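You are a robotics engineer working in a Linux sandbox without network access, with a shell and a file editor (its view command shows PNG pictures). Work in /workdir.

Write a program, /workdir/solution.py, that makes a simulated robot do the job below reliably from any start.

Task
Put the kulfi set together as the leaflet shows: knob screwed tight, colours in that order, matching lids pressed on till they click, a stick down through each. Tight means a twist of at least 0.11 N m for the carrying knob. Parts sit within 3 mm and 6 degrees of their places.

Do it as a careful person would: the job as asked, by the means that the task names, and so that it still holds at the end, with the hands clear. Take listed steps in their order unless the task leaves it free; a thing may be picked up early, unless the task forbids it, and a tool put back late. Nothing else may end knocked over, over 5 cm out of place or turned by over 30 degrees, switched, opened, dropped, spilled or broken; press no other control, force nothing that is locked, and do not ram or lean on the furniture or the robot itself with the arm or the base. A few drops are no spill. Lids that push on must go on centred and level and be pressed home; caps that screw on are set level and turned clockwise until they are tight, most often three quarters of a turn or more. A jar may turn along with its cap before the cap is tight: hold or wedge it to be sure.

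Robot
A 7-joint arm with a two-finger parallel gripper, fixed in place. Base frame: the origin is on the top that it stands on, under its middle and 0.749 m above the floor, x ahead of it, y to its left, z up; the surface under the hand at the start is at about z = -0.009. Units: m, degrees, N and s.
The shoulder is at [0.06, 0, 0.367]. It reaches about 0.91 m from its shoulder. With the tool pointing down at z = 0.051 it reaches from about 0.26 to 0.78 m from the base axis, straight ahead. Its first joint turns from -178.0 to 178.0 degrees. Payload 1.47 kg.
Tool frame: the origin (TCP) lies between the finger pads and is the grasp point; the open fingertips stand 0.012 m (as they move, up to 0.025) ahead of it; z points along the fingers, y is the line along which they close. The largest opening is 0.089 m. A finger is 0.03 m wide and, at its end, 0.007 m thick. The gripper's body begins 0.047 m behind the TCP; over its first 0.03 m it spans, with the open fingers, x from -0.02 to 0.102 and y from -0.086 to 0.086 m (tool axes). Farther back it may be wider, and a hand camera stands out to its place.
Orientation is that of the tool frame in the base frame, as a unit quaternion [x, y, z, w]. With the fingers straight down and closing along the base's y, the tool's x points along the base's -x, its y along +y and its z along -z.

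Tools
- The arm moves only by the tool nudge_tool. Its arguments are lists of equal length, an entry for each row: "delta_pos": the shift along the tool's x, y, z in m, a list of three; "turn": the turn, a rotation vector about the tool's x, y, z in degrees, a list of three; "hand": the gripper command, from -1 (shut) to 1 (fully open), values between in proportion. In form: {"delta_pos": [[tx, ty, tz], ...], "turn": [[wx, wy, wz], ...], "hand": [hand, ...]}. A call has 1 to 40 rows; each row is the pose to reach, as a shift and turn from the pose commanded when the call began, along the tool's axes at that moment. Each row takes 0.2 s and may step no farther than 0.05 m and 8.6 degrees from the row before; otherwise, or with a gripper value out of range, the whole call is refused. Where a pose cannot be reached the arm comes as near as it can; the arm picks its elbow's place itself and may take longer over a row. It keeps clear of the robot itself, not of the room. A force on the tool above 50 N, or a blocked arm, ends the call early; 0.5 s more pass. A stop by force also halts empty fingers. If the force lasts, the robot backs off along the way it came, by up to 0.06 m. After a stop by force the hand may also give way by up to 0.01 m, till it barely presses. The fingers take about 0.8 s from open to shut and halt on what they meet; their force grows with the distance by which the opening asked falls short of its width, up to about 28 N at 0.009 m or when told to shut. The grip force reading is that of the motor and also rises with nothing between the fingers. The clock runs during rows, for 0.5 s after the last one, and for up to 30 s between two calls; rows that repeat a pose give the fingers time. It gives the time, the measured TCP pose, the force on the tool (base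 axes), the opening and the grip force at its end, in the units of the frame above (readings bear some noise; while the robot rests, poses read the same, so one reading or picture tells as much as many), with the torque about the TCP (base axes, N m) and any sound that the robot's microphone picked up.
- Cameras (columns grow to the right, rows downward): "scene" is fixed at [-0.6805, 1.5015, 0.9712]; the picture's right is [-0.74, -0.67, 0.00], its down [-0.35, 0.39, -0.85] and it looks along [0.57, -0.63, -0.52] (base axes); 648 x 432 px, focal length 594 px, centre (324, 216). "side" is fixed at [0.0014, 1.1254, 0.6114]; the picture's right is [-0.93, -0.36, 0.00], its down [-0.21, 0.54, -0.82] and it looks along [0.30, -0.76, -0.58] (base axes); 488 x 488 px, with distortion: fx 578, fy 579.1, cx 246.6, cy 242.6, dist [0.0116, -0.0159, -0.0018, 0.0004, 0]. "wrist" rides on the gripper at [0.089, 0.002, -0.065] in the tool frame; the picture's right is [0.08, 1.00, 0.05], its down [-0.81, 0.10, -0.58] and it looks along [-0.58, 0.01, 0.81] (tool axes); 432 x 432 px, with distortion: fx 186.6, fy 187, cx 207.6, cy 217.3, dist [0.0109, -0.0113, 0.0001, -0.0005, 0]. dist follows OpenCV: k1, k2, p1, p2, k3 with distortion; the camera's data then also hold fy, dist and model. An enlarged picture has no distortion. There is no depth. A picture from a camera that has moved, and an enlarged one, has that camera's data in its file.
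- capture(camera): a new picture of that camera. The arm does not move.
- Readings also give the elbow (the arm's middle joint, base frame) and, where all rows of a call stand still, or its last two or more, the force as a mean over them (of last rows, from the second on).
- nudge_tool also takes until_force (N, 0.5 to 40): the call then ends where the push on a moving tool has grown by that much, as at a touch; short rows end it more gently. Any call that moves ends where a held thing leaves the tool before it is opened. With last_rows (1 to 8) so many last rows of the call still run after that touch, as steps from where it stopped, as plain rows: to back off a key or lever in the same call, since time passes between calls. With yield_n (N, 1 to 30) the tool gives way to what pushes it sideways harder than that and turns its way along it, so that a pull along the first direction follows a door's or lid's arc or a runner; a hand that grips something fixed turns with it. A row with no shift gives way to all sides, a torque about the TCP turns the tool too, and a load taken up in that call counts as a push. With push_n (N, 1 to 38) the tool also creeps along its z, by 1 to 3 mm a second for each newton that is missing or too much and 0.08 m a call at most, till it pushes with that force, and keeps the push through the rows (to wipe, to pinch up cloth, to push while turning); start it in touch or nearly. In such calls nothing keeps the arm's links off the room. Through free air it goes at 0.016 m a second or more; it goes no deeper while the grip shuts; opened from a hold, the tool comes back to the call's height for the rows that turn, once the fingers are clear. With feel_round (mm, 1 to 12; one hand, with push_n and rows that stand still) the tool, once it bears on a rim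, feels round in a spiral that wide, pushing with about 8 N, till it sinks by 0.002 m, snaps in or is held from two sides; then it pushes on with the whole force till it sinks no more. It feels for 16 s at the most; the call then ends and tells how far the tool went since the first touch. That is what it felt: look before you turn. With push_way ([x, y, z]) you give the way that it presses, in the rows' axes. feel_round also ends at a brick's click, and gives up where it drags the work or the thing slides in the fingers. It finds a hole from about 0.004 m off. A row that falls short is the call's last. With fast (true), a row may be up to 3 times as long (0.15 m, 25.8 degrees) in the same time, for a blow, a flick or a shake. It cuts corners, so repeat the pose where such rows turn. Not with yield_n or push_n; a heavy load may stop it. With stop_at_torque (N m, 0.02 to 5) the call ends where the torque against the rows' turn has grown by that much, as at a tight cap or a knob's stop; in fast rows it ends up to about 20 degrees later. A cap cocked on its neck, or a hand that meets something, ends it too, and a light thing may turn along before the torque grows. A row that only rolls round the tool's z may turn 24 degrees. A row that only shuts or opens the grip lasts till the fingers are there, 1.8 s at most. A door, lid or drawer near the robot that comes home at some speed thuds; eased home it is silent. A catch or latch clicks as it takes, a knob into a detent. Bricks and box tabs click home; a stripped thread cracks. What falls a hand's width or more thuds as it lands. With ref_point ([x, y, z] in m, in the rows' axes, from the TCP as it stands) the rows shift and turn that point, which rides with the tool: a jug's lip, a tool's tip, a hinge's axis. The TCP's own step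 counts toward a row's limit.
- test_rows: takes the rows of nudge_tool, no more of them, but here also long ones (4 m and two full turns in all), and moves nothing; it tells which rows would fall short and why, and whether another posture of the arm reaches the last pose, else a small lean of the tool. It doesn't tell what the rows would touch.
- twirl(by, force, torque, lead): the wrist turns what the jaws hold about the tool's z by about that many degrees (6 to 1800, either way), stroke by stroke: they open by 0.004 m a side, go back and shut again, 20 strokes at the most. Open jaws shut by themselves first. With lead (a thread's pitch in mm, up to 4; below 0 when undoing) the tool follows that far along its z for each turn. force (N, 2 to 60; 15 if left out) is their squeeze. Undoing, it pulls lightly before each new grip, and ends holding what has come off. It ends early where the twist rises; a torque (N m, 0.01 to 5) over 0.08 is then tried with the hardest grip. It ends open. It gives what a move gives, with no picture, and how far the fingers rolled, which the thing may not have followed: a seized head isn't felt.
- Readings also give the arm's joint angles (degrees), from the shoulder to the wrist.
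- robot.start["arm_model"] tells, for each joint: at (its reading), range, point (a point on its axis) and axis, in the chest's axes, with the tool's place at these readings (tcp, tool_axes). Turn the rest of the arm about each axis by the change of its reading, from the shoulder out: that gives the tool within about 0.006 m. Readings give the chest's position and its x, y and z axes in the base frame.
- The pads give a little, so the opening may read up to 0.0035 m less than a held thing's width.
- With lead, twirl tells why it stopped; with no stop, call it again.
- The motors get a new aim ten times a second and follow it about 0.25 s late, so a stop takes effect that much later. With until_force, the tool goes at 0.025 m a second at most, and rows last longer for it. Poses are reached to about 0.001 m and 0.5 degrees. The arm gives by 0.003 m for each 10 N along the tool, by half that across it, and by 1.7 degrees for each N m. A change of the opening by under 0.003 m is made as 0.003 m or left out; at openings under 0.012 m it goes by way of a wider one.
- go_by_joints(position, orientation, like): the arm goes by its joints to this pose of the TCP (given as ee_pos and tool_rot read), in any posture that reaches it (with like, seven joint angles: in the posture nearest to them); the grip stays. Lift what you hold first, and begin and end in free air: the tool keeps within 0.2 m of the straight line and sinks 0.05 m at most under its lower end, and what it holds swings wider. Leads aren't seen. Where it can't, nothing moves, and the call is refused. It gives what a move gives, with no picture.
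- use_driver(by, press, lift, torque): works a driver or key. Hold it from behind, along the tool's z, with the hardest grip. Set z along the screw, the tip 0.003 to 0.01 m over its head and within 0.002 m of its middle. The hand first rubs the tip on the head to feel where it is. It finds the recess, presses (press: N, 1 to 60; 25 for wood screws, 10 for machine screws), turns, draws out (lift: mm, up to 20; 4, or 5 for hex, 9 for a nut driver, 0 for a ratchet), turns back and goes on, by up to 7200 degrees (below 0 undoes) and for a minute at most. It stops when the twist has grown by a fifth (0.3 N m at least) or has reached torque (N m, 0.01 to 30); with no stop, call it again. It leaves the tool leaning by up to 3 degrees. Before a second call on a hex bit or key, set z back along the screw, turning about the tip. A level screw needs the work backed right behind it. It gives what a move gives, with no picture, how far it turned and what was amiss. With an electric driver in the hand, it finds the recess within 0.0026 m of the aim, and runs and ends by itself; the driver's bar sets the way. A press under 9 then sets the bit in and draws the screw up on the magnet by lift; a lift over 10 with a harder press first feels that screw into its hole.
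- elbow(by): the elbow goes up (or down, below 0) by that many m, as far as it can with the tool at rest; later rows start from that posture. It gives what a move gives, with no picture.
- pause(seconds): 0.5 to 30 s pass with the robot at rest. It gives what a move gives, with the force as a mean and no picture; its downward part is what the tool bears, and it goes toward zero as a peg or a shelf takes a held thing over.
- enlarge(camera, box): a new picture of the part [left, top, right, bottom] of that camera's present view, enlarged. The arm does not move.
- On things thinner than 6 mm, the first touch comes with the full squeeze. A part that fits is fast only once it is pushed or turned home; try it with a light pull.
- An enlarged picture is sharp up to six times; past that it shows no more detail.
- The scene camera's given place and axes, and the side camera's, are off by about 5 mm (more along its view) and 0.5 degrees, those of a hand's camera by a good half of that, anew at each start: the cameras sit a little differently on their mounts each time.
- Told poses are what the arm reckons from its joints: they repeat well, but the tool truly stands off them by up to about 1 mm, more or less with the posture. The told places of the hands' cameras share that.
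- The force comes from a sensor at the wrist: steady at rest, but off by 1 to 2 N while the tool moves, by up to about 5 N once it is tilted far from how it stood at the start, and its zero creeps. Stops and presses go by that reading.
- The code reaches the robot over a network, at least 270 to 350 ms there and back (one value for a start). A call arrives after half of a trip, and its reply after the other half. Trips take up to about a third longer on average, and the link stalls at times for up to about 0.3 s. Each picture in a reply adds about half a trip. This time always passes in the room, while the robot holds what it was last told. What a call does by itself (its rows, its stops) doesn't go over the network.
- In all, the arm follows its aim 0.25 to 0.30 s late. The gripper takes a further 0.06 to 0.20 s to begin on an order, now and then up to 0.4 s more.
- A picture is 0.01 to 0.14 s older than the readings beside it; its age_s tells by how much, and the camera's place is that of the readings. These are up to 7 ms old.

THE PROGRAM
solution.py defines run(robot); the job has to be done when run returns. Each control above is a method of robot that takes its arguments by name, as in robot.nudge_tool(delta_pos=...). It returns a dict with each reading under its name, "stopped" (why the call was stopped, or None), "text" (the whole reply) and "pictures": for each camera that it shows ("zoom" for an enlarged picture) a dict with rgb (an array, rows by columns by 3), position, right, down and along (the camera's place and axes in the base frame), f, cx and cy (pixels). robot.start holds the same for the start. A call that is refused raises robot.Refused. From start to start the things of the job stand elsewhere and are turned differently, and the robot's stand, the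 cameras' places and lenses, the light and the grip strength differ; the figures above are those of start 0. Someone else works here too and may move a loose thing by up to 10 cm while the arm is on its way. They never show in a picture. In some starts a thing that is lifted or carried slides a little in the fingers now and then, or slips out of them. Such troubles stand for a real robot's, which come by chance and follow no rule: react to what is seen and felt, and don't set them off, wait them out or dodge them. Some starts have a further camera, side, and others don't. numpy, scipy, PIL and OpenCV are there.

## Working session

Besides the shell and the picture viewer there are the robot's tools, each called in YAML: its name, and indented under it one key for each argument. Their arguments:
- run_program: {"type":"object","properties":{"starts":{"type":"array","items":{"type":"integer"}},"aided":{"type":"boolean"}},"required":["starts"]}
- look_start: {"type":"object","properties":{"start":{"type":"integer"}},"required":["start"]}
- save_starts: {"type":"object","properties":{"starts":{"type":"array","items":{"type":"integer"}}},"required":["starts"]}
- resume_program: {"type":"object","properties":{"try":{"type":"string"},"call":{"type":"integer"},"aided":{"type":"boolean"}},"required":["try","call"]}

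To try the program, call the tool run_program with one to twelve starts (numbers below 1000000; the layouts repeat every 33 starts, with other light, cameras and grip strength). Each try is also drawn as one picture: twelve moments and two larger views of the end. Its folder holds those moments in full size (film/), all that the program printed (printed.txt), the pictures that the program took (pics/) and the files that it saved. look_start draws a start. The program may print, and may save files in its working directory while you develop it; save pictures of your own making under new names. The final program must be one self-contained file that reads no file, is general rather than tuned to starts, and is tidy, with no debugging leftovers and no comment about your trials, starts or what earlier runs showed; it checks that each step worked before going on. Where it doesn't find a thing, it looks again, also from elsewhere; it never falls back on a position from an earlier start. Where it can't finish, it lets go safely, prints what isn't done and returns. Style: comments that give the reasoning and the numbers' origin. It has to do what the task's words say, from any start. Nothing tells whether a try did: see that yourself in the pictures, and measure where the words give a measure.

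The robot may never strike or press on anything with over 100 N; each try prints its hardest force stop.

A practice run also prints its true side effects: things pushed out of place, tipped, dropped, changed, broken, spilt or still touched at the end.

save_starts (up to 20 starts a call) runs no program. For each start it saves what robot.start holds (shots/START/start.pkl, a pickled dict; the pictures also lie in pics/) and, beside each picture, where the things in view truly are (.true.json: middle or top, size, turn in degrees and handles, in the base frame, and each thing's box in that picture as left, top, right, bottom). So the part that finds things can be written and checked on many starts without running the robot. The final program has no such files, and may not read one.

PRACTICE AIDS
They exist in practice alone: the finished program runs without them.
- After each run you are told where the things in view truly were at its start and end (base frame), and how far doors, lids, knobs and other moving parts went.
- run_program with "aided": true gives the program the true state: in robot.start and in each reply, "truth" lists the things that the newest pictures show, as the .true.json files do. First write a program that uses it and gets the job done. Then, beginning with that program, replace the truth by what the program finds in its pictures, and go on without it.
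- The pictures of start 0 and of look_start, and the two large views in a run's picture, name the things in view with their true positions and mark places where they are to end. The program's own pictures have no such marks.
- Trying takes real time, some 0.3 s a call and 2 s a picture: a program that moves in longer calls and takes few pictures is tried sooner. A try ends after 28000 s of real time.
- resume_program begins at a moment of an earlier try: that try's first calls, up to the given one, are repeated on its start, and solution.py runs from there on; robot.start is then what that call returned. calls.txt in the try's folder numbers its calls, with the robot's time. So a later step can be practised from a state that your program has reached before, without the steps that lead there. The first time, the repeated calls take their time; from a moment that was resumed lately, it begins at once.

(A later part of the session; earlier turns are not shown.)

run_program:
  starts: [3025,3026,3027,3028,3029,3030,3031,3032,3033,3034,3035]

```text
start 3025: the program ran to its end; ended at 1446 s after 736 calls; force stops 0; side effects: none; picture: runs/057_start3025/film.png
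truly, at the start (base frame, m): kulfi stand middle [0.285, 0.159, 0.054], turned -90.0 degrees; yellow kulfi mould middle [0.097, 0.317, 0.045], turned -116.0 degrees; bamboo stick middle [0.343, 0.413, 0.074], turned -80.0 degrees; pink kulfi mould middle [0.085, 0.485, 0.045], turned 8.0 degrees; bamboo stick middle [0.311, 0.405, 0.074], turned -72.0 degrees; green kulfi mould middle [-0.008, 0.462, 0.041], turned 106.0 degrees; bamboo stick middle [0.334, 0.455, 0.074], turned -100.0 degrees; yellow kulfi mould middle [0.241, 0.342, 0.045], turned 46.0 degrees; bamboo stick middle [0.301, 0.448, 0.074], turned -77.0 degrees; pink kulfi mould middle [0.198, 0.411, 0.045], turned -165.0 degrees; bamboo stick middle [0.324, 0.499, 0.074], turned -88.0 degrees; green kulfi mould middle [0.16, 0.5, 0.045], turned 120.0 degrees; bamboo stick middle [0.287, 0.492, 0.074], turned -121.0 degrees; carrying knob middle [0.379, -0.123, 0.014], turned 19.0 degrees; yellow mould lid middle [0.337, -0.02, 0.008], turned 24.0 degrees; pink mould lid middle [0.189, -0.08, 0.008], turned 105.0 degrees
truly, at the end (base frame, m): kulfi stand middle [0.285, 0.159, 0.054], turned -90.0 degrees; yellow kulfi mould middle [0.285, 0.096, 0.049], turned -127.0 degrees; bamboo stick middle [0.285, 0.096, 0.078], turned -167.0 degrees; pink kulfi mould middle [0.339, 0.127, 0.049], turned -121.0 degrees; bamboo stick middle [0.231, 0.128, 0.078], turned -134.0 degrees; green kulfi mould middle [0.23, 0.127, 0.049], turned -172.0 degrees; bamboo stick middle [0.34, 0.127, 0.078], turned -138.0 degrees; yellow kulfi mould middle [0.285, 0.221, 0.049], turned 27.0 degrees; bamboo stick middle [0.23, 0.191, 0.078], turned -57.0 degrees; pink kulfi mould middle [0.23, 0.191, 0.049], turned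 -65.0 degrees; bamboo stick middle [0.339, 0.19, 0.078], turned -120.0 degrees; green kulfi mould middle [0.34, 0.19, 0.049], turned 80.0 degrees; bamboo stick middle [0.285, 0.221, 0.078], turned -158.0 degrees; carrying knob middle [0.285, 0.159, 0.12], turned 32.0 degrees; yellow mould lid middle [0.285, 0.221, 0.1], turned 74.0 degrees; pink mould lid middle [0.339, 0.127, 0.1], turned 165.0 degrees
Setback with a lid: the pink lid is not where it should be.

start 3026: the program ran to its end; ended at 1667 s after 824 calls; force stops 0; side effects: none; picture: runs/057_start3026/film.png
truly, at the start (base frame, m): kulfi stand middle [0.299, 0.076, 0.057], turned -97.0 degrees; green kulfi mould middle [0.207, 0.32, 0.047], turned 70.0 degrees; bamboo stick middle [0.391, 0.274, 0.079], turned -49.0 degrees; yellow kulfi mould middle [0.309, 0.226, 0.047], turned -102.0 degrees; bamboo stick middle [0.358, 0.277, 0.079], turned -99.0 degrees; pink kulfi mould middle [0.19, 0.254, 0.047], turned 30.0 degrees; bamboo stick middle [0.397, 0.32, 0.079], turned -125.0 degrees; green kulfi mould middle [0.307, 0.312, 0.047], turned -114.0 degrees; bamboo stick middle [0.365, 0.323, 0.079], turned -99.0 degrees; yellow kulfi mould middle [0.285, 0.386, 0.047], turned -99.0 degrees; bamboo stick middle [0.404, 0.364, 0.079], turned -76.0 degrees; pink kulfi mould middle [0.039, 0.329, 0.043], turned -58.0 degrees; bamboo stick middle [0.368, 0.374, 0.079], turned -138.0 degrees; carrying knob middle [0.208, -0.161, 0.015], turned -69.0 degrees; green mould lid middle [0.36, -0.134, 0.009], turned -75.0 degrees; yellow mould lid middle [0.345, -0.309, 0.009], turned -164.0 degrees
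truly, at the end (base frame, m): kulfi stand middle [0.299, 0.076, 0.057], turned -97.0 degrees; green kulfi mould middle [0.291, 0.01, 0.051], turned -60.0 degrees; bamboo stick middle [0.246, 0.116, 0.082], turned -59.0 degrees; yellow kulfi mould middle [0.246, 0.115, 0.051], turned 155.0 degrees; bamboo stick middle [0.239, 0.05, 0.082], turned 99.0 degrees; pink kulfi mould middle [0.238, 0.05, 0.051], turned 29.0 degrees; bamboo stick middle [0.307, 0.142, 0.082], turned -143.0 degrees; green kulfi mould middle [0.307, 0.142, 0.051], turned -164.0 degrees; bamboo stick middle [0.292, 0.01, 0.082], turned 104.0 degrees; yellow kulfi mould middle [0.352, 0.036, 0.051], turned 90.0 degrees; bamboo stick middle [0.36, 0.101, 0.082], turned -111.0 degrees; pink kulfi mould middle [0.36, 0.101, 0.051], turned -91.0 degrees; bamboo stick middle [0.351, 0.035, 0.082], turned -160.0 degrees; carrying knob middle [0.299, 0.076, 0.127], turned 43.0 degrees; green mould lid middle [0.291, 0.01, 0.106], turned -34.0 degrees; yellow mould lid middle [0.246, 0.115, 0.106], turned -82.0 degrees
Setback with a stick: it slipped out of the fingers.
Setback with a stick: the stick is no longer where it was.

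start 3027: the program ran to its end; ended at 1353 s after 702 calls; force stops 0; side effects: none; picture: runs/057_start3027/film.png
truly, at the start (base frame, m): kulfi stand middle [0.27, -0.156, 0.061], turned -135.0 degrees; green kulfi mould middle [0.537, 0.253, 0.048], turned 24.0 degrees; bamboo stick middle [0.559, -0.107, 0.082], turned -147.0 degrees; pink kulfi mould middle [0.469, -0.035, 0.052], turned 78.0 degrees; bamboo stick middle [0.539, -0.075, 0.082], turned -178.0 degrees; yellow kulfi mould middle [0.392, 0.016, 0.052], turned -2.0 degrees; bamboo stick middle [0.596, -0.08, 0.082], turned 180.0 degrees; green kulfi mould middle [0.521, 0.014, 0.052], turned -128.0 degrees; bamboo stick middle [0.579, -0.054, 0.082], turned -147.0 degrees; pink kulfi mould middle [0.41, 0.194, 0.048], turned 175.0 degrees; bamboo stick middle [0.635, -0.058, 0.082], turned -147.0 degrees; yellow kulfi mould middle [0.604, 0.036, 0.052], turned -7.0 degrees; bamboo stick middle [0.617, -0.03, 0.082], turned -147.0 degrees; carrying knob middle [0.182, -0.362, 0.021], turned -160.0 degrees; green mould lid middle [-0.016, -0.314, 0.014], turned 62.0 degrees; pink mould lid middle [0.092, -0.22, 0.014], turned -46.0 degrees
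truly, at the end (base frame, m): kulfi stand middle [0.27, -0.156, 0.061], turned -135.0 degrees; green kulfi mould middle [0.316, -0.11, 0.056], turned -47.0 degrees; bamboo stick middle [0.254, -0.094, 0.086], turned 143.0 degrees; pink kulfi mould middle [0.287, -0.218, 0.056], turned -163.0 degrees; bamboo stick middle [0.208, -0.14, 0.086], turned 141.0 degrees; yellow kulfi mould middle [0.208, -0.14, 0.056], turned -120.0 degrees; bamboo stick middle [0.315, -0.11, 0.086], turned 168.0 degrees; green kulfi mould middle [0.225, -0.202, 0.056], turned -57.0 degrees; bamboo stick middle [0.225, -0.201, 0.086], turned 11.0 degrees; pink kulfi mould middle [0.253, -0.094, 0.056], turned -77.0 degrees; bamboo stick middle [0.332, -0.173, 0.086], turned -156.0 degrees; yellow kulfi mould middle [0.332, -0.173, 0.056], turned -17.0 degrees; bamboo stick middle [0.287, -0.217, 0.086], turned -180.0 degrees; carrying knob middle [0.27, -0.156, 0.129], turned -75.0 degrees; green mould lid middle [0.316, -0.11, 0.108], turned -168.0 degrees; pink mould lid middle [0.287, -0.218, 0.108], turned 75.0 degrees

start 3028: the program ran to its end; ended at 1570 s after 781 calls; force stops 0; side effects: none; picture: runs/057_start3028/film.png
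truly, at the start (base frame, m): kulfi stand middle [0.29, 0.063, 0.057], turned -105.0 degrees; green kulfi mould middle [0.164, 0.442, 0.044], turned -82.0 degrees; bamboo stick middle [0.424, 0.26, 0.077], turned -113.0 degrees; pink kulfi mould middle [0.336, 0.326, 0.048], turned 145.0 degrees; bamboo stick middle [0.391, 0.265, 0.077], turned -92.0 degrees; yellow kulfi mould middle [0.205, 0.26, 0.048], turned 111.0 degrees; bamboo stick middle [0.421, 0.309, 0.077], turned -72.0 degrees; green kulfi mould middle [0.33, 0.401, 0.048], turned -26.0 degrees; bamboo stick middle [0.392, 0.308, 0.077], turned -115.0 degrees; pink kulfi mould middle [0.103, 0.365, 0.044], turned 154.0 degrees; bamboo stick middle [0.422, 0.349, 0.077], turned -38.0 degrees; yellow kulfi mould middle [0.308, 0.256, 0.048], turned 178.0 degrees; bamboo stick middle [0.394, 0.352, 0.077], turned -92.0 degrees; carrying knob middle [0.371, -0.217, 0.018], turned -39.0 degrees; green mould lid middle [0.195, -0.272, 0.012], turned -103.0 degrees; pink mould lid middle [0.302, -0.221, 0.012], turned -30.0 degrees
truly, at the end (base frame, m): kulfi stand middle [0.29, 0.063, 0.057], turned -106.0 degrees; green kulfi mould middle [0.274, 0.003, 0.052], turned -150.0 degrees; bamboo stick middle [0.23, 0.047, 0.081], turned -140.0 degrees; pink kulfi mould middle [0.334, 0.019, 0.052], turned 145.0 degrees; bamboo stick middle [0.273, 0.003, 0.081], turned 70.0 degrees; yellow kulfi mould middle [0.23, 0.047, 0.052], turned 81.0 degrees; bamboo stick middle [0.334, 0.018, 0.081], turned -46.0 degrees; green kulfi mould middle [0.306, 0.122, 0.052], turned -128.0 degrees; bamboo stick middle [0.246, 0.107, 0.081], turned 17.0 degrees; pink kulfi mould middle [0.246, 0.106, 0.052], turned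 53.0 degrees; bamboo stick middle [0.351, 0.078, 0.081], turned -14.0 degrees; yellow kulfi mould middle [0.35, 0.078, 0.052], turned 128.0 degrees; bamboo stick middle [0.307, 0.122, 0.081], turned 141.0 degrees; carrying knob middle [0.29, 0.063, 0.122], turned 164.0 degrees; green mould lid middle [0.306, 0.122, 0.102], turned -25.0 degrees; pink mould lid middle [0.246, 0.106, 0.102], turned 46.0 degrees
Setback with a lid: the pink lid is not where it should be.

start 3029: the program ran to its end; ended at 1340 s after 672 calls; force stops 0; side effects: none; picture: runs/057_start3029/film.png
truly, at the start (base frame, m): kulfi stand middle [0.315, 0.173, 0.052], turned -81.0 degrees; pink kulfi mould middle [0.307, 0.327, 0.044], turned 152.0 degrees; bamboo stick middle [0.42, 0.349, 0.072], turned -101.0 degrees; green kulfi mould middle [0.365, 0.526, 0.044], turned 2.0 degrees; bamboo stick middle [0.392, 0.351, 0.072], turned -85.0 degrees; yellow kulfi mould middle [0.202, 0.384, 0.044], turned 159.0 degrees; bamboo stick middle [0.428, 0.391, 0.072], turned -101.0 degrees; pink kulfi mould middle [0.179, 0.513, 0.039], turned 95.0 degrees; bamboo stick middle [0.397, 0.397, 0.072], turned -101.0 degrees; green kulfi mould middle [0.342, 0.417, 0.044], turned 177.0 degrees; bamboo stick middle [0.437, 0.433, 0.072], turned -101.0 degrees; yellow kulfi mould middle [0.307, 0.543, 0.044], turned 105.0 degrees; bamboo stick middle [0.406, 0.438, 0.072], turned -136.0 degrees; carrying knob middle [0.374, -0.099, 0.014], turned 152.0 degrees; pink mould lid middle [0.183, -0.106, 0.008], turned -140.0 degrees; green mould lid middle [0.272, -0.036, 0.008], turned -9.0 degrees
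truly, at the end (base frame, m): kulfi stand middle [0.315, 0.173, 0.052], turned -81.0 degrees; pink kulfi mould middle [0.325, 0.114, 0.047], turned -18.0 degrees; bamboo stick middle [0.268, 0.135, 0.075], turned -41.0 degrees; green kulfi mould middle [0.371, 0.151, 0.047], turned -18.0 degrees; bamboo stick middle [0.26, 0.195, 0.075], turned -164.0 degrees; yellow kulfi mould middle [0.267, 0.135, 0.047], turned 119.0 degrees; bamboo stick middle [0.306, 0.233, 0.075], turned -121.0 degrees; pink kulfi mould middle [0.306, 0.232, 0.047], turned 44.0 degrees; bamboo stick middle [0.325, 0.114, 0.075], turned -61.0 degrees; green kulfi mould middle [0.259, 0.195, 0.047], turned 38.0 degrees; bamboo stick middle [0.362, 0.21, 0.075], turned -71.0 degrees; yellow kulfi mould middle [0.361, 0.21, 0.047], turned 75.0 degrees; bamboo stick middle [0.372, 0.151, 0.075], turned -159.0 degrees; carrying knob middle [0.315, 0.173, 0.116], turned 170.0 degrees; pink mould lid middle [0.306, 0.232, 0.097], turned -81.0 degrees; green mould lid middle [0.371, 0.151, 0.097], turned 0.0 degrees

start 3030: the program ran to its end; ended at 1382 s after 684 calls; force stops 0; side effects: none; picture: runs/057_start3030/film.png
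truly, at the start (base frame, m): kulfi stand middle [0.254, 0.252, 0.065], turned -104.0 degrees; yellow kulfi mould middle [0.123, 0.404, 0.055], turned 40.0 degrees; bamboo stick middle [0.21, 0.634, 0.087], turned 29.0 degrees; pink kulfi mould middle [0.203, 0.517, 0.055], turned 49.0 degrees; bamboo stick middle [0.216, 0.598, 0.087], turned 20.0 degrees; green kulfi mould middle [0.269, 0.544, 0.055], turned 159.0 degrees; bamboo stick middle [0.165, 0.624, 0.087], turned -7.0 degrees; yellow kulfi mould middle [0.102, 0.476, 0.055], turned 34.0 degrees; bamboo stick middle [0.165, 0.588, 0.087], turned 6.0 degrees; pink kulfi mould middle [0.031, 0.495, 0.051], turned -2.0 degrees; bamboo stick middle [0.113, 0.619, 0.088], turned 6.0 degrees; green kulfi mould middle [0.287, 0.442, 0.055], turned 44.0 degrees; bamboo stick middle [0.12, 0.588, 0.087], turned 14.0 degrees; carrying knob middle [0.403, -0.053, 0.022], turned -67.0 degrees; yellow mould lid middle [0.325, -0.059, 0.015], turned -39.0 degrees; pink mould lid middle [0.217, 0.05, 0.015], turned 103.0 degrees
truly, at the end (base frame, m): kulfi stand middle [0.254, 0.252, 0.065], turned -104.0 degrees; yellow kulfi mould middle [0.238, 0.184, 0.06], turned -134.0 degrees; bamboo stick middle [0.271, 0.319, 0.092], turned -23.0 degrees; pink kulfi mould middle [0.205, 0.299, 0.06], turned -24.0 degrees; bamboo stick middle [0.303, 0.205, 0.092], turned -23.0 degrees; green kulfi mould middle [0.32, 0.271, 0.06], turned 146.0 degrees; bamboo stick middle [0.32, 0.271, 0.092], turned -36.0 degrees; yellow kulfi mould middle [0.271, 0.318, 0.06], turned 125.0 degrees; bamboo stick middle [0.188, 0.233, 0.092], turned 4.0 degrees; pink kulfi mould middle [0.303, 0.205, 0.06], turned -73.0 degrees;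 bamboo stick middle [0.206, 0.299, 0.092], turned -21.0 degrees; green kulfi mould middle [0.188, 0.233, 0.06], turned 65.0 degrees; bamboo stick middle [0.238, 0.184, 0.092], turned 131.0 degrees; carrying knob middle [0.254, 0.252, 0.138], turned 60.0 degrees; yellow mould lid middle [0.271, 0.318, 0.116], turned -116.0 degrees; pink mould lid middle [0.205, 0.299, 0.116], turned -130.0 degrees

start 3031: the program ran to its end; ended at 1336 s after 674 calls; force stops 0; side effects: none; picture: runs/057_start3031/film.png
truly, at the start (base frame, m): kulfi stand middle [0.269, 0.196, 0.055], turned -94.0 degrees; pink kulfi mould middle [0.114, 0.38, 0.047], turned 79.0 degrees; bamboo stick middle [0.32, 0.531, 0.075], turned 65.0 degrees; green kulfi mould middle [0.039, 0.48, 0.043], turned -179.0 degrees; bamboo stick middle [0.353, 0.535, 0.075], turned 96.0 degrees; yellow kulfi mould middle [0.253, 0.476, 0.047], turned 178.0 degrees; bamboo stick middle [0.322, 0.49, 0.075], turned 93.0 degrees; pink kulfi mould middle [0.155, 0.47, 0.047], turned 77.0 degrees; bamboo stick middle [0.358, 0.494, 0.075], turned 96.0 degrees; green kulfi mould middle [0.246, 0.55, 0.047], turned -162.0 degrees; bamboo stick middle [0.327, 0.449, 0.075], turned 107.0 degrees; yellow kulfi mould middle [0.254, 0.393, 0.047], turned -144.0 degrees; bamboo stick middle [0.362, 0.452, 0.075], turned 96.0 degrees; carrying knob middle [0.355, -0.127, 0.019], turned 147.0 degrees; pink mould lid middle [0.174, -0.068, 0.013], turned 1.0 degrees; green mould lid middle [0.177, -0.006, 0.013], turned -20.0 degrees
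truly, at the end (base frame, m): kulfi stand middle [0.269, 0.195, 0.055], turned -94.0 degrees; pink kulfi mould middle [0.264, 0.136, 0.05], turned 69.0 degrees; bamboo stick middle [0.273, 0.255, 0.078], turned 55.0 degrees; green kulfi mould middle [0.219, 0.228, 0.05], turned -119.0 degrees; bamboo stick middle [0.321, 0.222, 0.078], turned 78.0 degrees; yellow kulfi mould middle [0.321, 0.221, 0.05], turned 117.0 degrees; bamboo stick middle [0.219, 0.228, 0.078], turned 144.0 degrees; pink kulfi mould middle [0.272, 0.254, 0.05], turned 37.0 degrees; bamboo stick middle [0.317, 0.164, 0.078], turned 64.0 degrees; green kulfi mould middle [0.317, 0.163, 0.05], turned 177.0 degrees; bamboo stick middle [0.216, 0.169, 0.078], turned 108.0 degrees; yellow kulfi mould middle [0.216, 0.169, 0.05], turned -134.0 degrees; bamboo stick middle [0.265, 0.136, 0.078], turned -37.0 degrees; carrying knob middle [0.269, 0.195, 0.118], turned -104.0 degrees; pink mould lid middle [0.272, 0.254, 0.099], turned 71.0 degrees; green mould lid middle [0.317, 0.163, 0.099], turned 9.0 degrees

start 3032: the program ran to its end; ended at 1313 s after 672 calls; force stops 0; side effects: none; picture: runs/057_start3032/film.png
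truly, at the start (base frame, m): kulfi stand middle [0.427, 0.025, 0.058], turned -128.0 degrees; yellow kulfi mould middle [0.633, 0.167, 0.048], turned -59.0 degrees; bamboo stick middle [0.658, 0.061, 0.08], turned -154.0 degrees; pink kulfi mould middle [0.715, 0.233, 0.048], turned 44.0 degrees; bamboo stick middle [0.64, 0.098, 0.08], turned -149.0 degrees; green kulfi mould middle [0.451, 0.386, 0.044], turned -49.0 degrees; bamboo stick middle [0.704, 0.087, 0.08], turned -168.0 degrees; yellow kulfi mould middle [0.622, 0.266, 0.048], turned -47.0 degrees; bamboo stick middle [0.687, 0.116, 0.08], turned -154.0 degrees; pink kulfi mould middle [0.573, 0.14, 0.048], turned -6.0 degrees; bamboo stick middle [0.743, 0.105, 0.08], turned -135.0 degrees; green kulfi mould middle [0.535, 0.202, 0.048], turned 36.0 degrees; bamboo stick middle [0.731, 0.143, 0.08], turned -162.0 degrees; carrying knob middle [0.286, -0.336, 0.015], turned -43.0 degrees; yellow mould lid middle [0.288, -0.078, 0.008], turned 44.0 degrees; pink mould lid middle [0.255, -0.21, 0.008], turned 93.0 degrees
truly, at the end (base frame, m): kulfi stand middle [0.427, 0.026, 0.058], turned -128.0 degrees; yellow kulfi mould middle [0.384, -0.029, 0.053], turned 130.0 degrees; bamboo stick middle [0.384, -0.029, 0.085], turned -144.0 degrees; pink kulfi mould middle [0.453, -0.038, 0.053], turned 35.0 degrees; bamboo stick middle [0.36, 0.034, 0.085], turned -150.0 degrees; green kulfi mould middle [0.495, 0.017, 0.053], turned -79.0 degrees; bamboo stick middle [0.454, -0.038, 0.085], turned -87.0 degrees; yellow kulfi mould middle [0.469, 0.079, 0.053], turned -83.0 degrees; bamboo stick middle [0.401, 0.088, 0.085], turned -153.0 degrees; pink kulfi mould middle [0.402, 0.089, 0.053],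 turned 24.0 degrees; bamboo stick middle [0.496, 0.016, 0.085], turned -147.0 degrees; green kulfi mould middle [0.359, 0.035, 0.053], turned 43.0 degrees; bamboo stick middle [0.469, 0.079, 0.085], turned -162.0 degrees; carrying knob middle [0.427, 0.026, 0.131], turned -76.0 degrees; yellow mould lid middle [0.384, -0.029, 0.109], turned 37.0 degrees; pink mould lid middle [0.453, -0.038, 0.109], turned -4.0 degrees

start 3033: the program ran to its end; ended at 1571 s after 760 calls; force stops 0; side effects: none; picture: runs/057_start3033/film.png
truly, at the start (base frame, m): kulfi stand middle [0.271, 0.127, 0.056], turned -50.0 degrees; green kulfi mould middle [0.341, 0.355, 0.047], turned 36.0 degrees; bamboo stick middle [0.268, 0.577, 0.077], turned -13.0 degrees; pink kulfi mould middle [0.255, 0.361, 0.047], turned -121.0 degrees; bamboo stick middle [0.277, 0.547, 0.077], turned 17.0 degrees; yellow kulfi mould middle [0.233, 0.45, 0.047], turned 141.0 degrees; bamboo stick middle [0.226, 0.565, 0.077], turned 43.0 degrees; green kulfi mould middle [0.354, 0.457, 0.047], turned 148.0 degrees; bamboo stick middle [0.236, 0.53, 0.077], turned 15.0 degrees; pink kulfi mould middle [0.055, 0.415, 0.043], turned 156.0 degrees; bamboo stick middle [0.184, 0.55, 0.077], turned 12.0 degrees; yellow kulfi mould middle [0.157, 0.396, 0.047], turned -61.0 degrees; bamboo stick middle [0.193, 0.522, 0.077], turned 17.0 degrees; carrying knob middle [0.451, -0.047, 0.017], turned 21.0 degrees; green mould lid middle [0.278, -0.075, 0.01], turned 168.0 degrees; pink mould lid middle [0.417, -0.172, 0.01], turned 124.0 degrees
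truly, at the end (base frame, m): kulfi stand middle [0.271, 0.126, 0.056], turned -50.0 degrees; green kulfi mould middle [0.229, 0.174, 0.051], turned 87.0 degrees; bamboo stick middle [0.332, 0.138, 0.081], turned -51.0 degrees; pink kulfi mould middle [0.208, 0.115, 0.051], turned -143.0 degrees; bamboo stick middle [0.311, 0.079, 0.081], turned 96.0 degrees; yellow kulfi mould middle [0.292, 0.187, 0.051], turned 161.0 degrees; bamboo stick middle [0.293, 0.186, 0.081], turned 11.0 degrees; green kulfi mould middle [0.311, 0.079, 0.051], turned 35.0 degrees; bamboo stick middle [0.249, 0.067, 0.081], turned -63.0 degrees; pink kulfi mould middle [0.332, 0.137, 0.051], turned 114.0 degrees; bamboo stick middle [0.23, 0.175, 0.081], turned -18.0 degrees; yellow kulfi mould middle [0.249, 0.067, 0.051], turned -102.0 degrees; bamboo stick middle [0.208, 0.115, 0.081], turned 127.0 degrees; carrying knob middle [0.271, 0.126, 0.123], turned -67.0 degrees; green mould lid middle [0.311, 0.079, 0.103], turned -150.0 degrees; pink mould lid middle [0.208, 0.115, 0.103], turned -170.0 degrees
Setback with a stick: it slipped out of the fingers.

start 3034: the program ran to its end; ended at 1556 s after 794 calls; force stops 0; side effects: none; picture: runs/057_start3034/film.png
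truly, at the start (base frame, m): kulfi stand middle [0.296, -0.002, 0.059], turned -132.0 degrees; green kulfi mould middle [0.317, 0.368, 0.05], turned 177.0 degrees; bamboo stick middle [0.46, 0.188, 0.08], turned -97.0 degrees; pink kulfi mould middle [0.34, 0.261, 0.05], turned 161.0 degrees; bamboo stick middle [0.427, 0.196, 0.08], turned -97.0 degrees; yellow kulfi mould middle [0.34, 0.173, 0.05], turned 136.0 degrees; bamboo stick middle [0.466, 0.236, 0.08], turned -97.0 degrees; green kulfi mould middle [0.376, 0.321, 0.05], turned 142.0 degrees; bamboo stick middle [0.433, 0.24, 0.08], turned -97.0 degrees; pink kulfi mould middle [0.053, 0.34, 0.046], turned 52.0 degrees; bamboo stick middle [0.471, 0.276, 0.08], turned -97.0 degrees; yellow kulfi mould middle [0.243, 0.229, 0.05], turned -180.0 degrees; bamboo stick middle [0.438, 0.281, 0.08], turned -97.0 degrees; carrying knob middle [0.257, -0.373, 0.019], turned -161.0 degrees; green mould lid middle [0.113, -0.351, 0.013], turned -31.0 degrees; pink mould lid middle [0.219, -0.264, 0.013], turned 91.0 degrees
truly, at the end (base frame, m): kulfi stand middle [0.296, -0.002, 0.059], turned -134.0 degrees; green kulfi mould middle [0.251, -0.048, 0.054], turned 108.0 degrees; bamboo stick middle [0.279, 0.059, 0.083], turned 101.0 degrees; pink kulfi mould middle [0.314, -0.064, 0.054], turned -77.0 degrees; bamboo stick middle [0.234, 0.014, 0.083], turned -137.0 degrees; yellow kulfi mould middle [0.358, -0.018, 0.054], turned 135.0 degrees; bamboo stick middle [0.313, -0.063, 0.083], turned 0.0 degrees; green kulfi mould middle [0.34, 0.043, 0.054], turned 42.0 degrees; bamboo stick middle [0.251, -0.048, 0.083], turned -127.0 degrees; pink kulfi mould middle [0.279, 0.059, 0.054], turned -87.0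 degrees; bamboo stick middle [0.359, -0.018, 0.083], turned -48.0 degrees; yellow kulfi mould middle [0.234, 0.014, 0.054], turned 110.0 degrees; bamboo stick middle [0.34, 0.044, 0.083], turned 123.0 degrees; carrying knob middle [0.296, -0.002, 0.126], turned 85.0 degrees; green mould lid middle [0.251, -0.048, 0.106], turned 20.0 degrees; pink mould lid middle [0.279, 0.059, 0.106], turned 165.0 degrees
Setback with a lid: the yellow lid is not where it should be.

start 3035: the program ran to its end; ended at 2859 s after 1439 calls; force stops 0; side effects: none; picture: runs/057_start3035/film.png
truly, at the start (base frame, m): kulfi stand middle [0.303, 0.234, 0.051], turned -99.0 degrees; green kulfi mould middle [-0.023, 0.6, 0.039], turned -134.0 degrees; bamboo stick middle [0.32, 0.433, 0.071], turned -124.0 degrees; yellow kulfi mould middle [0.247, 0.368, 0.043], turned 19.0 degrees; bamboo stick middle [0.289, 0.438, 0.071], turned -97.0 degrees; pink kulfi mould middle [0.196, 0.546, 0.043], turned -27.0 degrees; bamboo stick middle [0.328, 0.475, 0.071], turned -132.0 degrees; green kulfi mould middle [0.144, 0.359, 0.043], turned -48.0 degrees; bamboo stick middle [0.298, 0.48, 0.071], turned -74.0 degrees; yellow kulfi mould middle [0.201, 0.456, 0.043], turned 44.0 degrees; bamboo stick middle [0.331, 0.516, 0.071], turned -97.0 degrees; pink kulfi mould middle [0.013, 0.467, 0.039], turned 167.0 degrees; bamboo stick middle [0.299, 0.52, 0.071], turned -117.0 degrees; carrying knob middle [0.403, -0.122, 0.014], turned 41.0 degrees; green mould lid middle [0.322, -0.139, 0.008], turned -1.0 degrees; yellow mould lid middle [0.197, -0.111, 0.008], turned 139.0 degrees
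truly, at the end (base frame, m): kulfi stand middle [0.304, 0.234, 0.051], turned -99.0 degrees; green kulfi mould middle [0.314, 0.293, 0.046], turned 169.0 degrees; bamboo stick middle [0.253, 0.379, -0.001], turned -55.0 degrees; yellow kulfi mould middle [0.257, 0.273, 0.046], turned -61.0 degrees; bamboo stick middle [0.247, 0.212, 0.074], turned -24.0 degrees; pink kulfi mould middle [0.36, 0.255, 0.046], turned 134.0 degrees; bamboo stick middle [0.257, 0.273, 0.074], turned -142.0 degrees; green kulfi mould middle [0.294, 0.174, 0.046], turned -87.0 degrees; bamboo stick middle [0.293, 0.175, 0.074], turned -97.0 degrees; yellow kulfi mould middle [0.351, 0.196, 0.046], turned -16.0 degrees; bamboo stick middle [0.314, 0.293, 0.074], turned -106.0 degrees; pink kulfi mould middle [0.247, 0.212, 0.046], turned -54.0 degrees; bamboo stick middle [0.35, 0.197, 0.074], turned -163.0 degrees; carrying knob middle [0.304, 0.234, 0.115], turned 60.0 degrees; green mould lid middle [0.294, 0.174, 0.096], turned 81.0 degrees; yellow mould lid middle [0.351, 0.196, 0.096], turned -162.0 degrees
Setback with a stick: it slipped out of the fingers.
Setback with a stick: it slipped out of the fingers.
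Setback with a stick: no stick is in sight.
Setback with a stick: no stick is in sight.
Setback with a stick: the fingers met something on the way to the stick.
Setback with a stick: the fingers met something on the way to the stick.
Setback with a stick: the fingers met something on the way to the stick.
Setback with a stick: the fingers met something on the way to the stick.
Setback with a stick: the stick is no longer where it was.
Setback with a stick: no stick is in sight.
Setback with a stick: the fingers met something on the way to the stick.
Setback with a stick: the fingers met something on the way to the stick.
Stopped: the fingers met something on the way to the stick.  Not fitted: 1 x stick
```

View /workdir/runs/057_start3035/film.png

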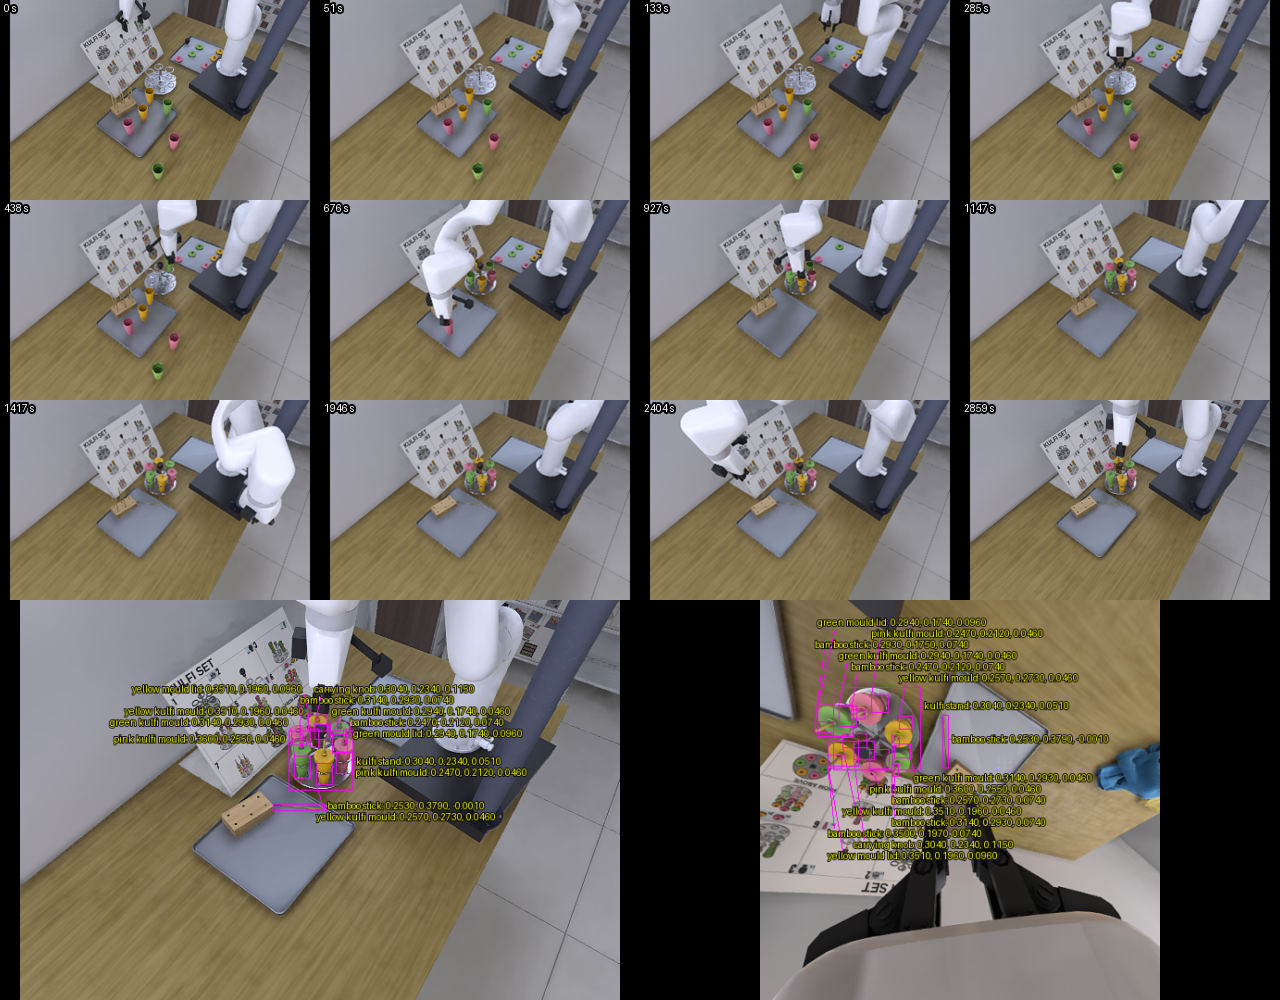

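```bash
cd /workdir && md5sum solution.py && wc -l src/*.py && cat dev/mk.sh && ls dev && grep -n "^def \|^class \|    def " src/*.py | cut -c1-140
```

```text
bff05d468e29c65f7a3e01e7fe18b762  solution.py
  104 src/a_geometry.py
  264 src/b_arm.py
   89 src/c_camera.py
  191 src/d_shapes.py
  237 src/e_fit.py
  261 src/f_scene.py
  171 src/g_plan.py
  481 src/h_job.py
 1798 total
#!/bin/bash
cd /workdir
python3 - "$@" <<'P'
import glob,sys
s='\n\n'.join(open(f).read() for f in sorted(glob.glob('src/*.py')))
for f in sys.argv[1:]: s+=open(f'dev/{f}_tail.py').read()
compile(s,'solution.py','exec'); open('solution.py','w').write(s); print(len(s.splitlines()),'lines')
P
base.py
base2.py
base3.py
cal.pkl
chaos_tail.py
debug_tail.py
ed.py
f1.py
f2.py
f3.py
f3a.txt
f3b.txt
f4.py
fit0.py
fit1.py
fit2.py
held.pkl
held2.pkl
ik.py
k1.py
k2.py
ld.py
lg.sh
lp.pkl
m0.png
m1.png
m2.png
mk.sh
mont.py
p1.py
par.pkl
par2.pkl
pk.py
plate.py
probe_tail.py
rv.py
s1.py
s2.py
s3.py
s4.py
sc.py
scenes.pkl
st.py
stiff.py
sweeps.pkl
t1.py
t2.py
t3.py
t4.py
tr.py
tumble_tail.py
u1.py
u2.py
u3.py
u4.py
u5.py
u6.py
u7.py
u8.py
up.pkl
v1.py
v10.py
v11.py
v2.py
v3.py
v4.py
v5.py
v6.py
v7.py
v8.py
v9.py
w0.py
w1.py
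w2.py
w3.py
w3.txt
w4.py
w5.py
x1.py
x2.py
x3.py
x4.py
x5.py
x5.txt
x6.py
x7.py
x8.py
x9.py
y1.py
y2.py
src/a_geometry.py:23:class Setback(Exception):
src/a_geometry.py:27:class Unseen(Setback):
src/a_geometry.py:31:class Slipped(Unseen):
src/a_geometry.py:37:def norm(v):
src/a_geometry.py:41:def unit(v):
src/a_geometry.py:45:def dot(a, b):
src/a_geometry.py:49:def wrap(angle, period=360):
src/a_geometry.py:53:def heading(v):
src/a_geometry.py:57:def toward(angle):
src/a_geometry.py:63:def level(v):
src/a_geometry.py:67:def angle_between(a, b):
src/a_geometry.py:71:def about(axis, angle):
src/a_geometry.py:83:def apply(rot, v):
src/a_geometry.py:87:def inverse(rot):
src/a_geometry.py:91:def swing(a, b):
src/a_geometry.py:96:def rotation_vector(rot):
src/a_geometry.py:100:def tool_axes(yaw, lean=0.0):
src/b_arm.py:30:def forward(joints):
src/b_arm.py:43:def postures(pos, rot):
src/b_arm.py:49:    def pitch(v):
src/b_arm.py:72:def family(joints):
src/b_arm.py:76:def robot_room(points):
src/b_arm.py:83:def arm_room(joints):
src/b_arm.py:93:def strain(joints):
src/b_arm.py:109:def easiest(pos, rot):
src/b_arm.py:117:def effort(start, goal):
src/b_arm.py:128:def finger_reach(gap):
src/b_arm.py:134:class Arm:
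src/b_arm.py:137:    def __init__(self, robot):
src/b_arm.py:145:    def read(self, reply):
src/b_arm.py:154:    def check_hold(self, stop=None):
src/b_arm.py:159:    def rows(self, shifts, turns):
src/b_arm.py:164:    def nudge(self, shift, turn, count, still=0, **options):
src/b_arm.py:184:    def move(self, pos, rot=None, step=0.04, still=0, **options):
src/b_arm.py:191:    def feel(self, pos, rot=None, force=3.0, step=0.001):
src/b_arm.py:195:    def roll(self, angle, step=20, advance=0.0, still=0, **options):
src/b_arm.py:199:    def set_gap(self, gap):
src/b_arm.py:203:    def rest(self):
src/b_arm.py:208:    def reaches(self, places, rot):
src/b_arm.py:214:    def swing_to(self, joints, halvings=6):
src/b_arm.py:231:    def detour(self, goal, outline, room):
src/b_arm.py:247:    def travel(self, goal, outline, room):
src/c_camera.py:3:def edge_field(rgb):
src/c_camera.py:15:def sample(image, pixels):
src/c_camera.py:23:class View:
src/c_camera.py:26:    def __init__(self, picture, mount_error):
src/c_camera.py:36:    def correct(self, mount_error):
src/c_camera.py:42:    def project(self, points):
src/c_camera.py:46:    def inside(self, pixels):
src/c_camera.py:49:    def trace(self, points, tangents):
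src/c_camera.py:54:    def pixels_per_m(self, point):
src/c_camera.py:58:class Camera:
src/c_camera.py:65:    def __init__(self, robot, arm):
src/c_camera.py:73:    def zoom(self, target, radius):
src/c_camera.py:85:    def standpoint(self, target, rot, distance):
src/d_shapes.py:8:class Shape:
src/d_shapes.py:16:    def outline(self, eye):
src/d_shapes.py:38:    def hides(self, points, eye):
src/d_shapes.py:46:class Thing:
src/d_shapes.py:57:    def name(self):
src/d_shapes.py:61:    def axis(self):
src/d_shapes.py:65:    def head(self):
src/d_shapes.py:70:    def middle(self):
src/d_shapes.py:74:    def bottom(self):
src/d_shapes.py:78:    def tilt(self):
src/d_shapes.py:82:    def lying(self):
src/d_shapes.py:86:    def waist(self):
src/d_shapes.py:90:    def width(self):
src/d_shapes.py:93:    def same(self, other):
src/d_shapes.py:97:    def point(self, local):
src/d_shapes.py:100:    def local(self, point):
src/d_shapes.py:103:    def moved(self, shift, rot=np.eye(3), pivot=np.zeros(3)):
src/d_shapes.py:106:    def outline(self, view):
src/d_shapes.py:110:    def rim_points(self):
src/d_shapes.py:156:class Handling:
src/d_shapes.py:180:def seat_on(stack, shape):
src/e_fit.py:3:def agreement(view, pixels, normals):
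src/e_fit.py:8:def match(thing, views):
src/e_fit.py:10:    def trace(shape, view):
src/e_fit.py:24:def best_pose(thing, views, feet, rots, thinning=1):
src/e_fit.py:36:def nearest_edges(view, pixels, normals, reach):
src/e_fit.py:50:def fit(guess, views, shift, turn=0, scale=0, mount=0, axes=np.eye(3), pivot=None, reach=10 * MM, start=0):
src/e_fit.py:61:    def posed(change):
src/e_fit.py:88:def plainest(things):
src/e_fit.py:92:def fit_widely(guess, views, tries, **spreads):
src/e_fit.py:98:def fit_held(guess, view, rot):
src/e_fit.py:105:def fit_held_stick(guess, view, rot):
src/e_fit.py:107:    def misses(way, contrast, count):
src/e_fit.py:136:class Plan:
src/e_fit.py:140:    def __init__(self, views, middle, half):
src/e_fit.py:154:    def score(self, points, tangents):
src/e_fit.py:162:    def find(self, curves, least=0.2):
src/e_fit.py:173:def circle(radius):
src/e_fit.py:178:def spot(shape, views, ground, half, scales):
src/e_fit.py:186:def spot_fallen(shape, views, ground, half, scale):
src/e_fit.py:205:def clearest(views, point, count=3):
src/e_fit.py:207:    def merit(view):
src/e_fit.py:219:def shades(thing, spots, radii, views):
src/e_fit.py:226:def tint(colours):
src/e_fit.py:231:def colour_name(rgb):
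src/f_scene.py:13:def sight_stand(view, ground):
src/f_scene.py:21:def find_stand(views):
src/f_scene.py:30:def calibrate(stand, views):
src/f_scene.py:48:def find_leaflet(views, stand):
src/f_scene.py:55:    def sight(away):
src/f_scene.py:71:class Scene:
src/f_scene.py:74:    def __init__(self, stand, views):
src/f_scene.py:93:    def stand(self):
src/f_scene.py:97:    def things(self):
src/f_scene.py:100:    def colour(self, thing, spots, radii, views):
src/f_scene.py:103:    def ground(self, point):
src/f_scene.py:106:    def take_stock(self, views):
src/f_scene.py:113:    def missing(self, shape, held=None):
src/f_scene.py:118:    def admit(self, parts, wanted):
src/f_scene.py:125:    def forget(self, part):
src/f_scene.py:128:    def over_stand(self, part):
src/f_scene.py:131:    def coloured(self, part, views):
src/f_scene.py:141:    def standing(self, shape, views, middle, half):
src/f_scene.py:150:    def strays(self, shape, views, wanted):
src/f_scene.py:155:        def likely(parts, slack):
src/f_scene.py:182:    def find_sticks(self, views, middle, half):
src/f_scene.py:211:    def follow_stand(self, views, half):
src/f_scene.py:229:    def move_stand(self, now):
src/f_scene.py:235:    def free_poses(self, part, tilt):
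src/f_scene.py:249:    def obstacles(self, but):
src/f_scene.py:256:    def room(self, points):
src/g_plan.py:13:def hand_boxes(gap):
src/g_plan.py:26:def hand_corners(gap):
src/g_plan.py:30:def placed(points, pos, rot):
src/g_plan.py:35:def hand_room(pos, rot, gap, points):
src/g_plan.py:47:def grip_pose(part, yaw, lean):
src/g_plan.py:68:class Route:
src/g_plan.py:81:    def has_view(self):
src/g_plan.py:85:class Routes:
src/g_plan.py:88:    def __init__(self, planner, part, leans, setting):
src/g_plan.py:117:    def cheapest(self):
src/g_plan.py:123:class Planner:
src/g_plan.py:126:    def __init__(self, scene, arm):
src/g_plan.py:131:    def trying(self, route):
src/g_plan.py:140:    def room(self, pos, rot, part):
src/g_plan.py:151:    def route(self, poses, leans, setting=False, goals=None, roll=None):
src/h_job.py:9:class Job:
src/h_job.py:12:    def __init__(self, robot):
src/h_job.py:23:    def room(self, points):
src/h_job.py:31:    def outline(self):
src/h_job.py:35:    def travel(self, joints):
src/h_job.py:39:    def approach(self, route):
src/h_job.py:48:    def hover(self):
src/h_job.py:54:    def rise(self):
src/h_job.py:63:    def go_to_look(self, pos, rot):
src/h_job.py:80:    def sweep(self, bearings, radii=(0.37,)):
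src/h_job.py:96:    def circle(self, middle, radius):
src/h_job.py:106:    def study(self):
src/h_job.py:126:    def look_round(self, shape, attempt):
src/h_job.py:151:    def close_up(self, thing, margin):
src/h_job.py:157:    def measure(self, thing):
src/h_job.py:165:    def recheck(self, part):
src/h_job.py:188:    def measure_held(self):
src/h_job.py:200:    def hold(self, part):
src/h_job.py:203:    def carried(self):
src/h_job.py:207:    def pose_for(self, goal):
src/h_job.py:213:    def straddle(self, part):
src/h_job.py:234:    def close(self, part):
src/h_job.py:243:    def let_go(self):
src/h_job.py:247:    def choose(self, seat):
src/h_job.py:249:        def rank(part):
src/h_job.py:254:        def options():
src/h_job.py:272:    def fetch(self, seat):
src/h_job.py:290:    def put_back(self):
src/h_job.py:301:    def lower(self, seat, offset):
src/h_job.py:326:    def set_down(self, stack):
src/h_job.py:349:    def press(self):
src/h_job.py:362:    def turn_knob(self, slack):
src/h_job.py:374:    def free_rings(self):
src/h_job.py:386:    def screw(self, stack):
src/h_job.py:407:    def inspect(self, stack):
src/h_job.py:419:    def fit_part(self, stack, shape):
src/h_job.py:434:    def persist(self, stack, shape):
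src/h_job.py:453:    def steps(self):
src/h_job.py:461:    def withdraw(self):
src/h_job.py:470:def run(robot):
```

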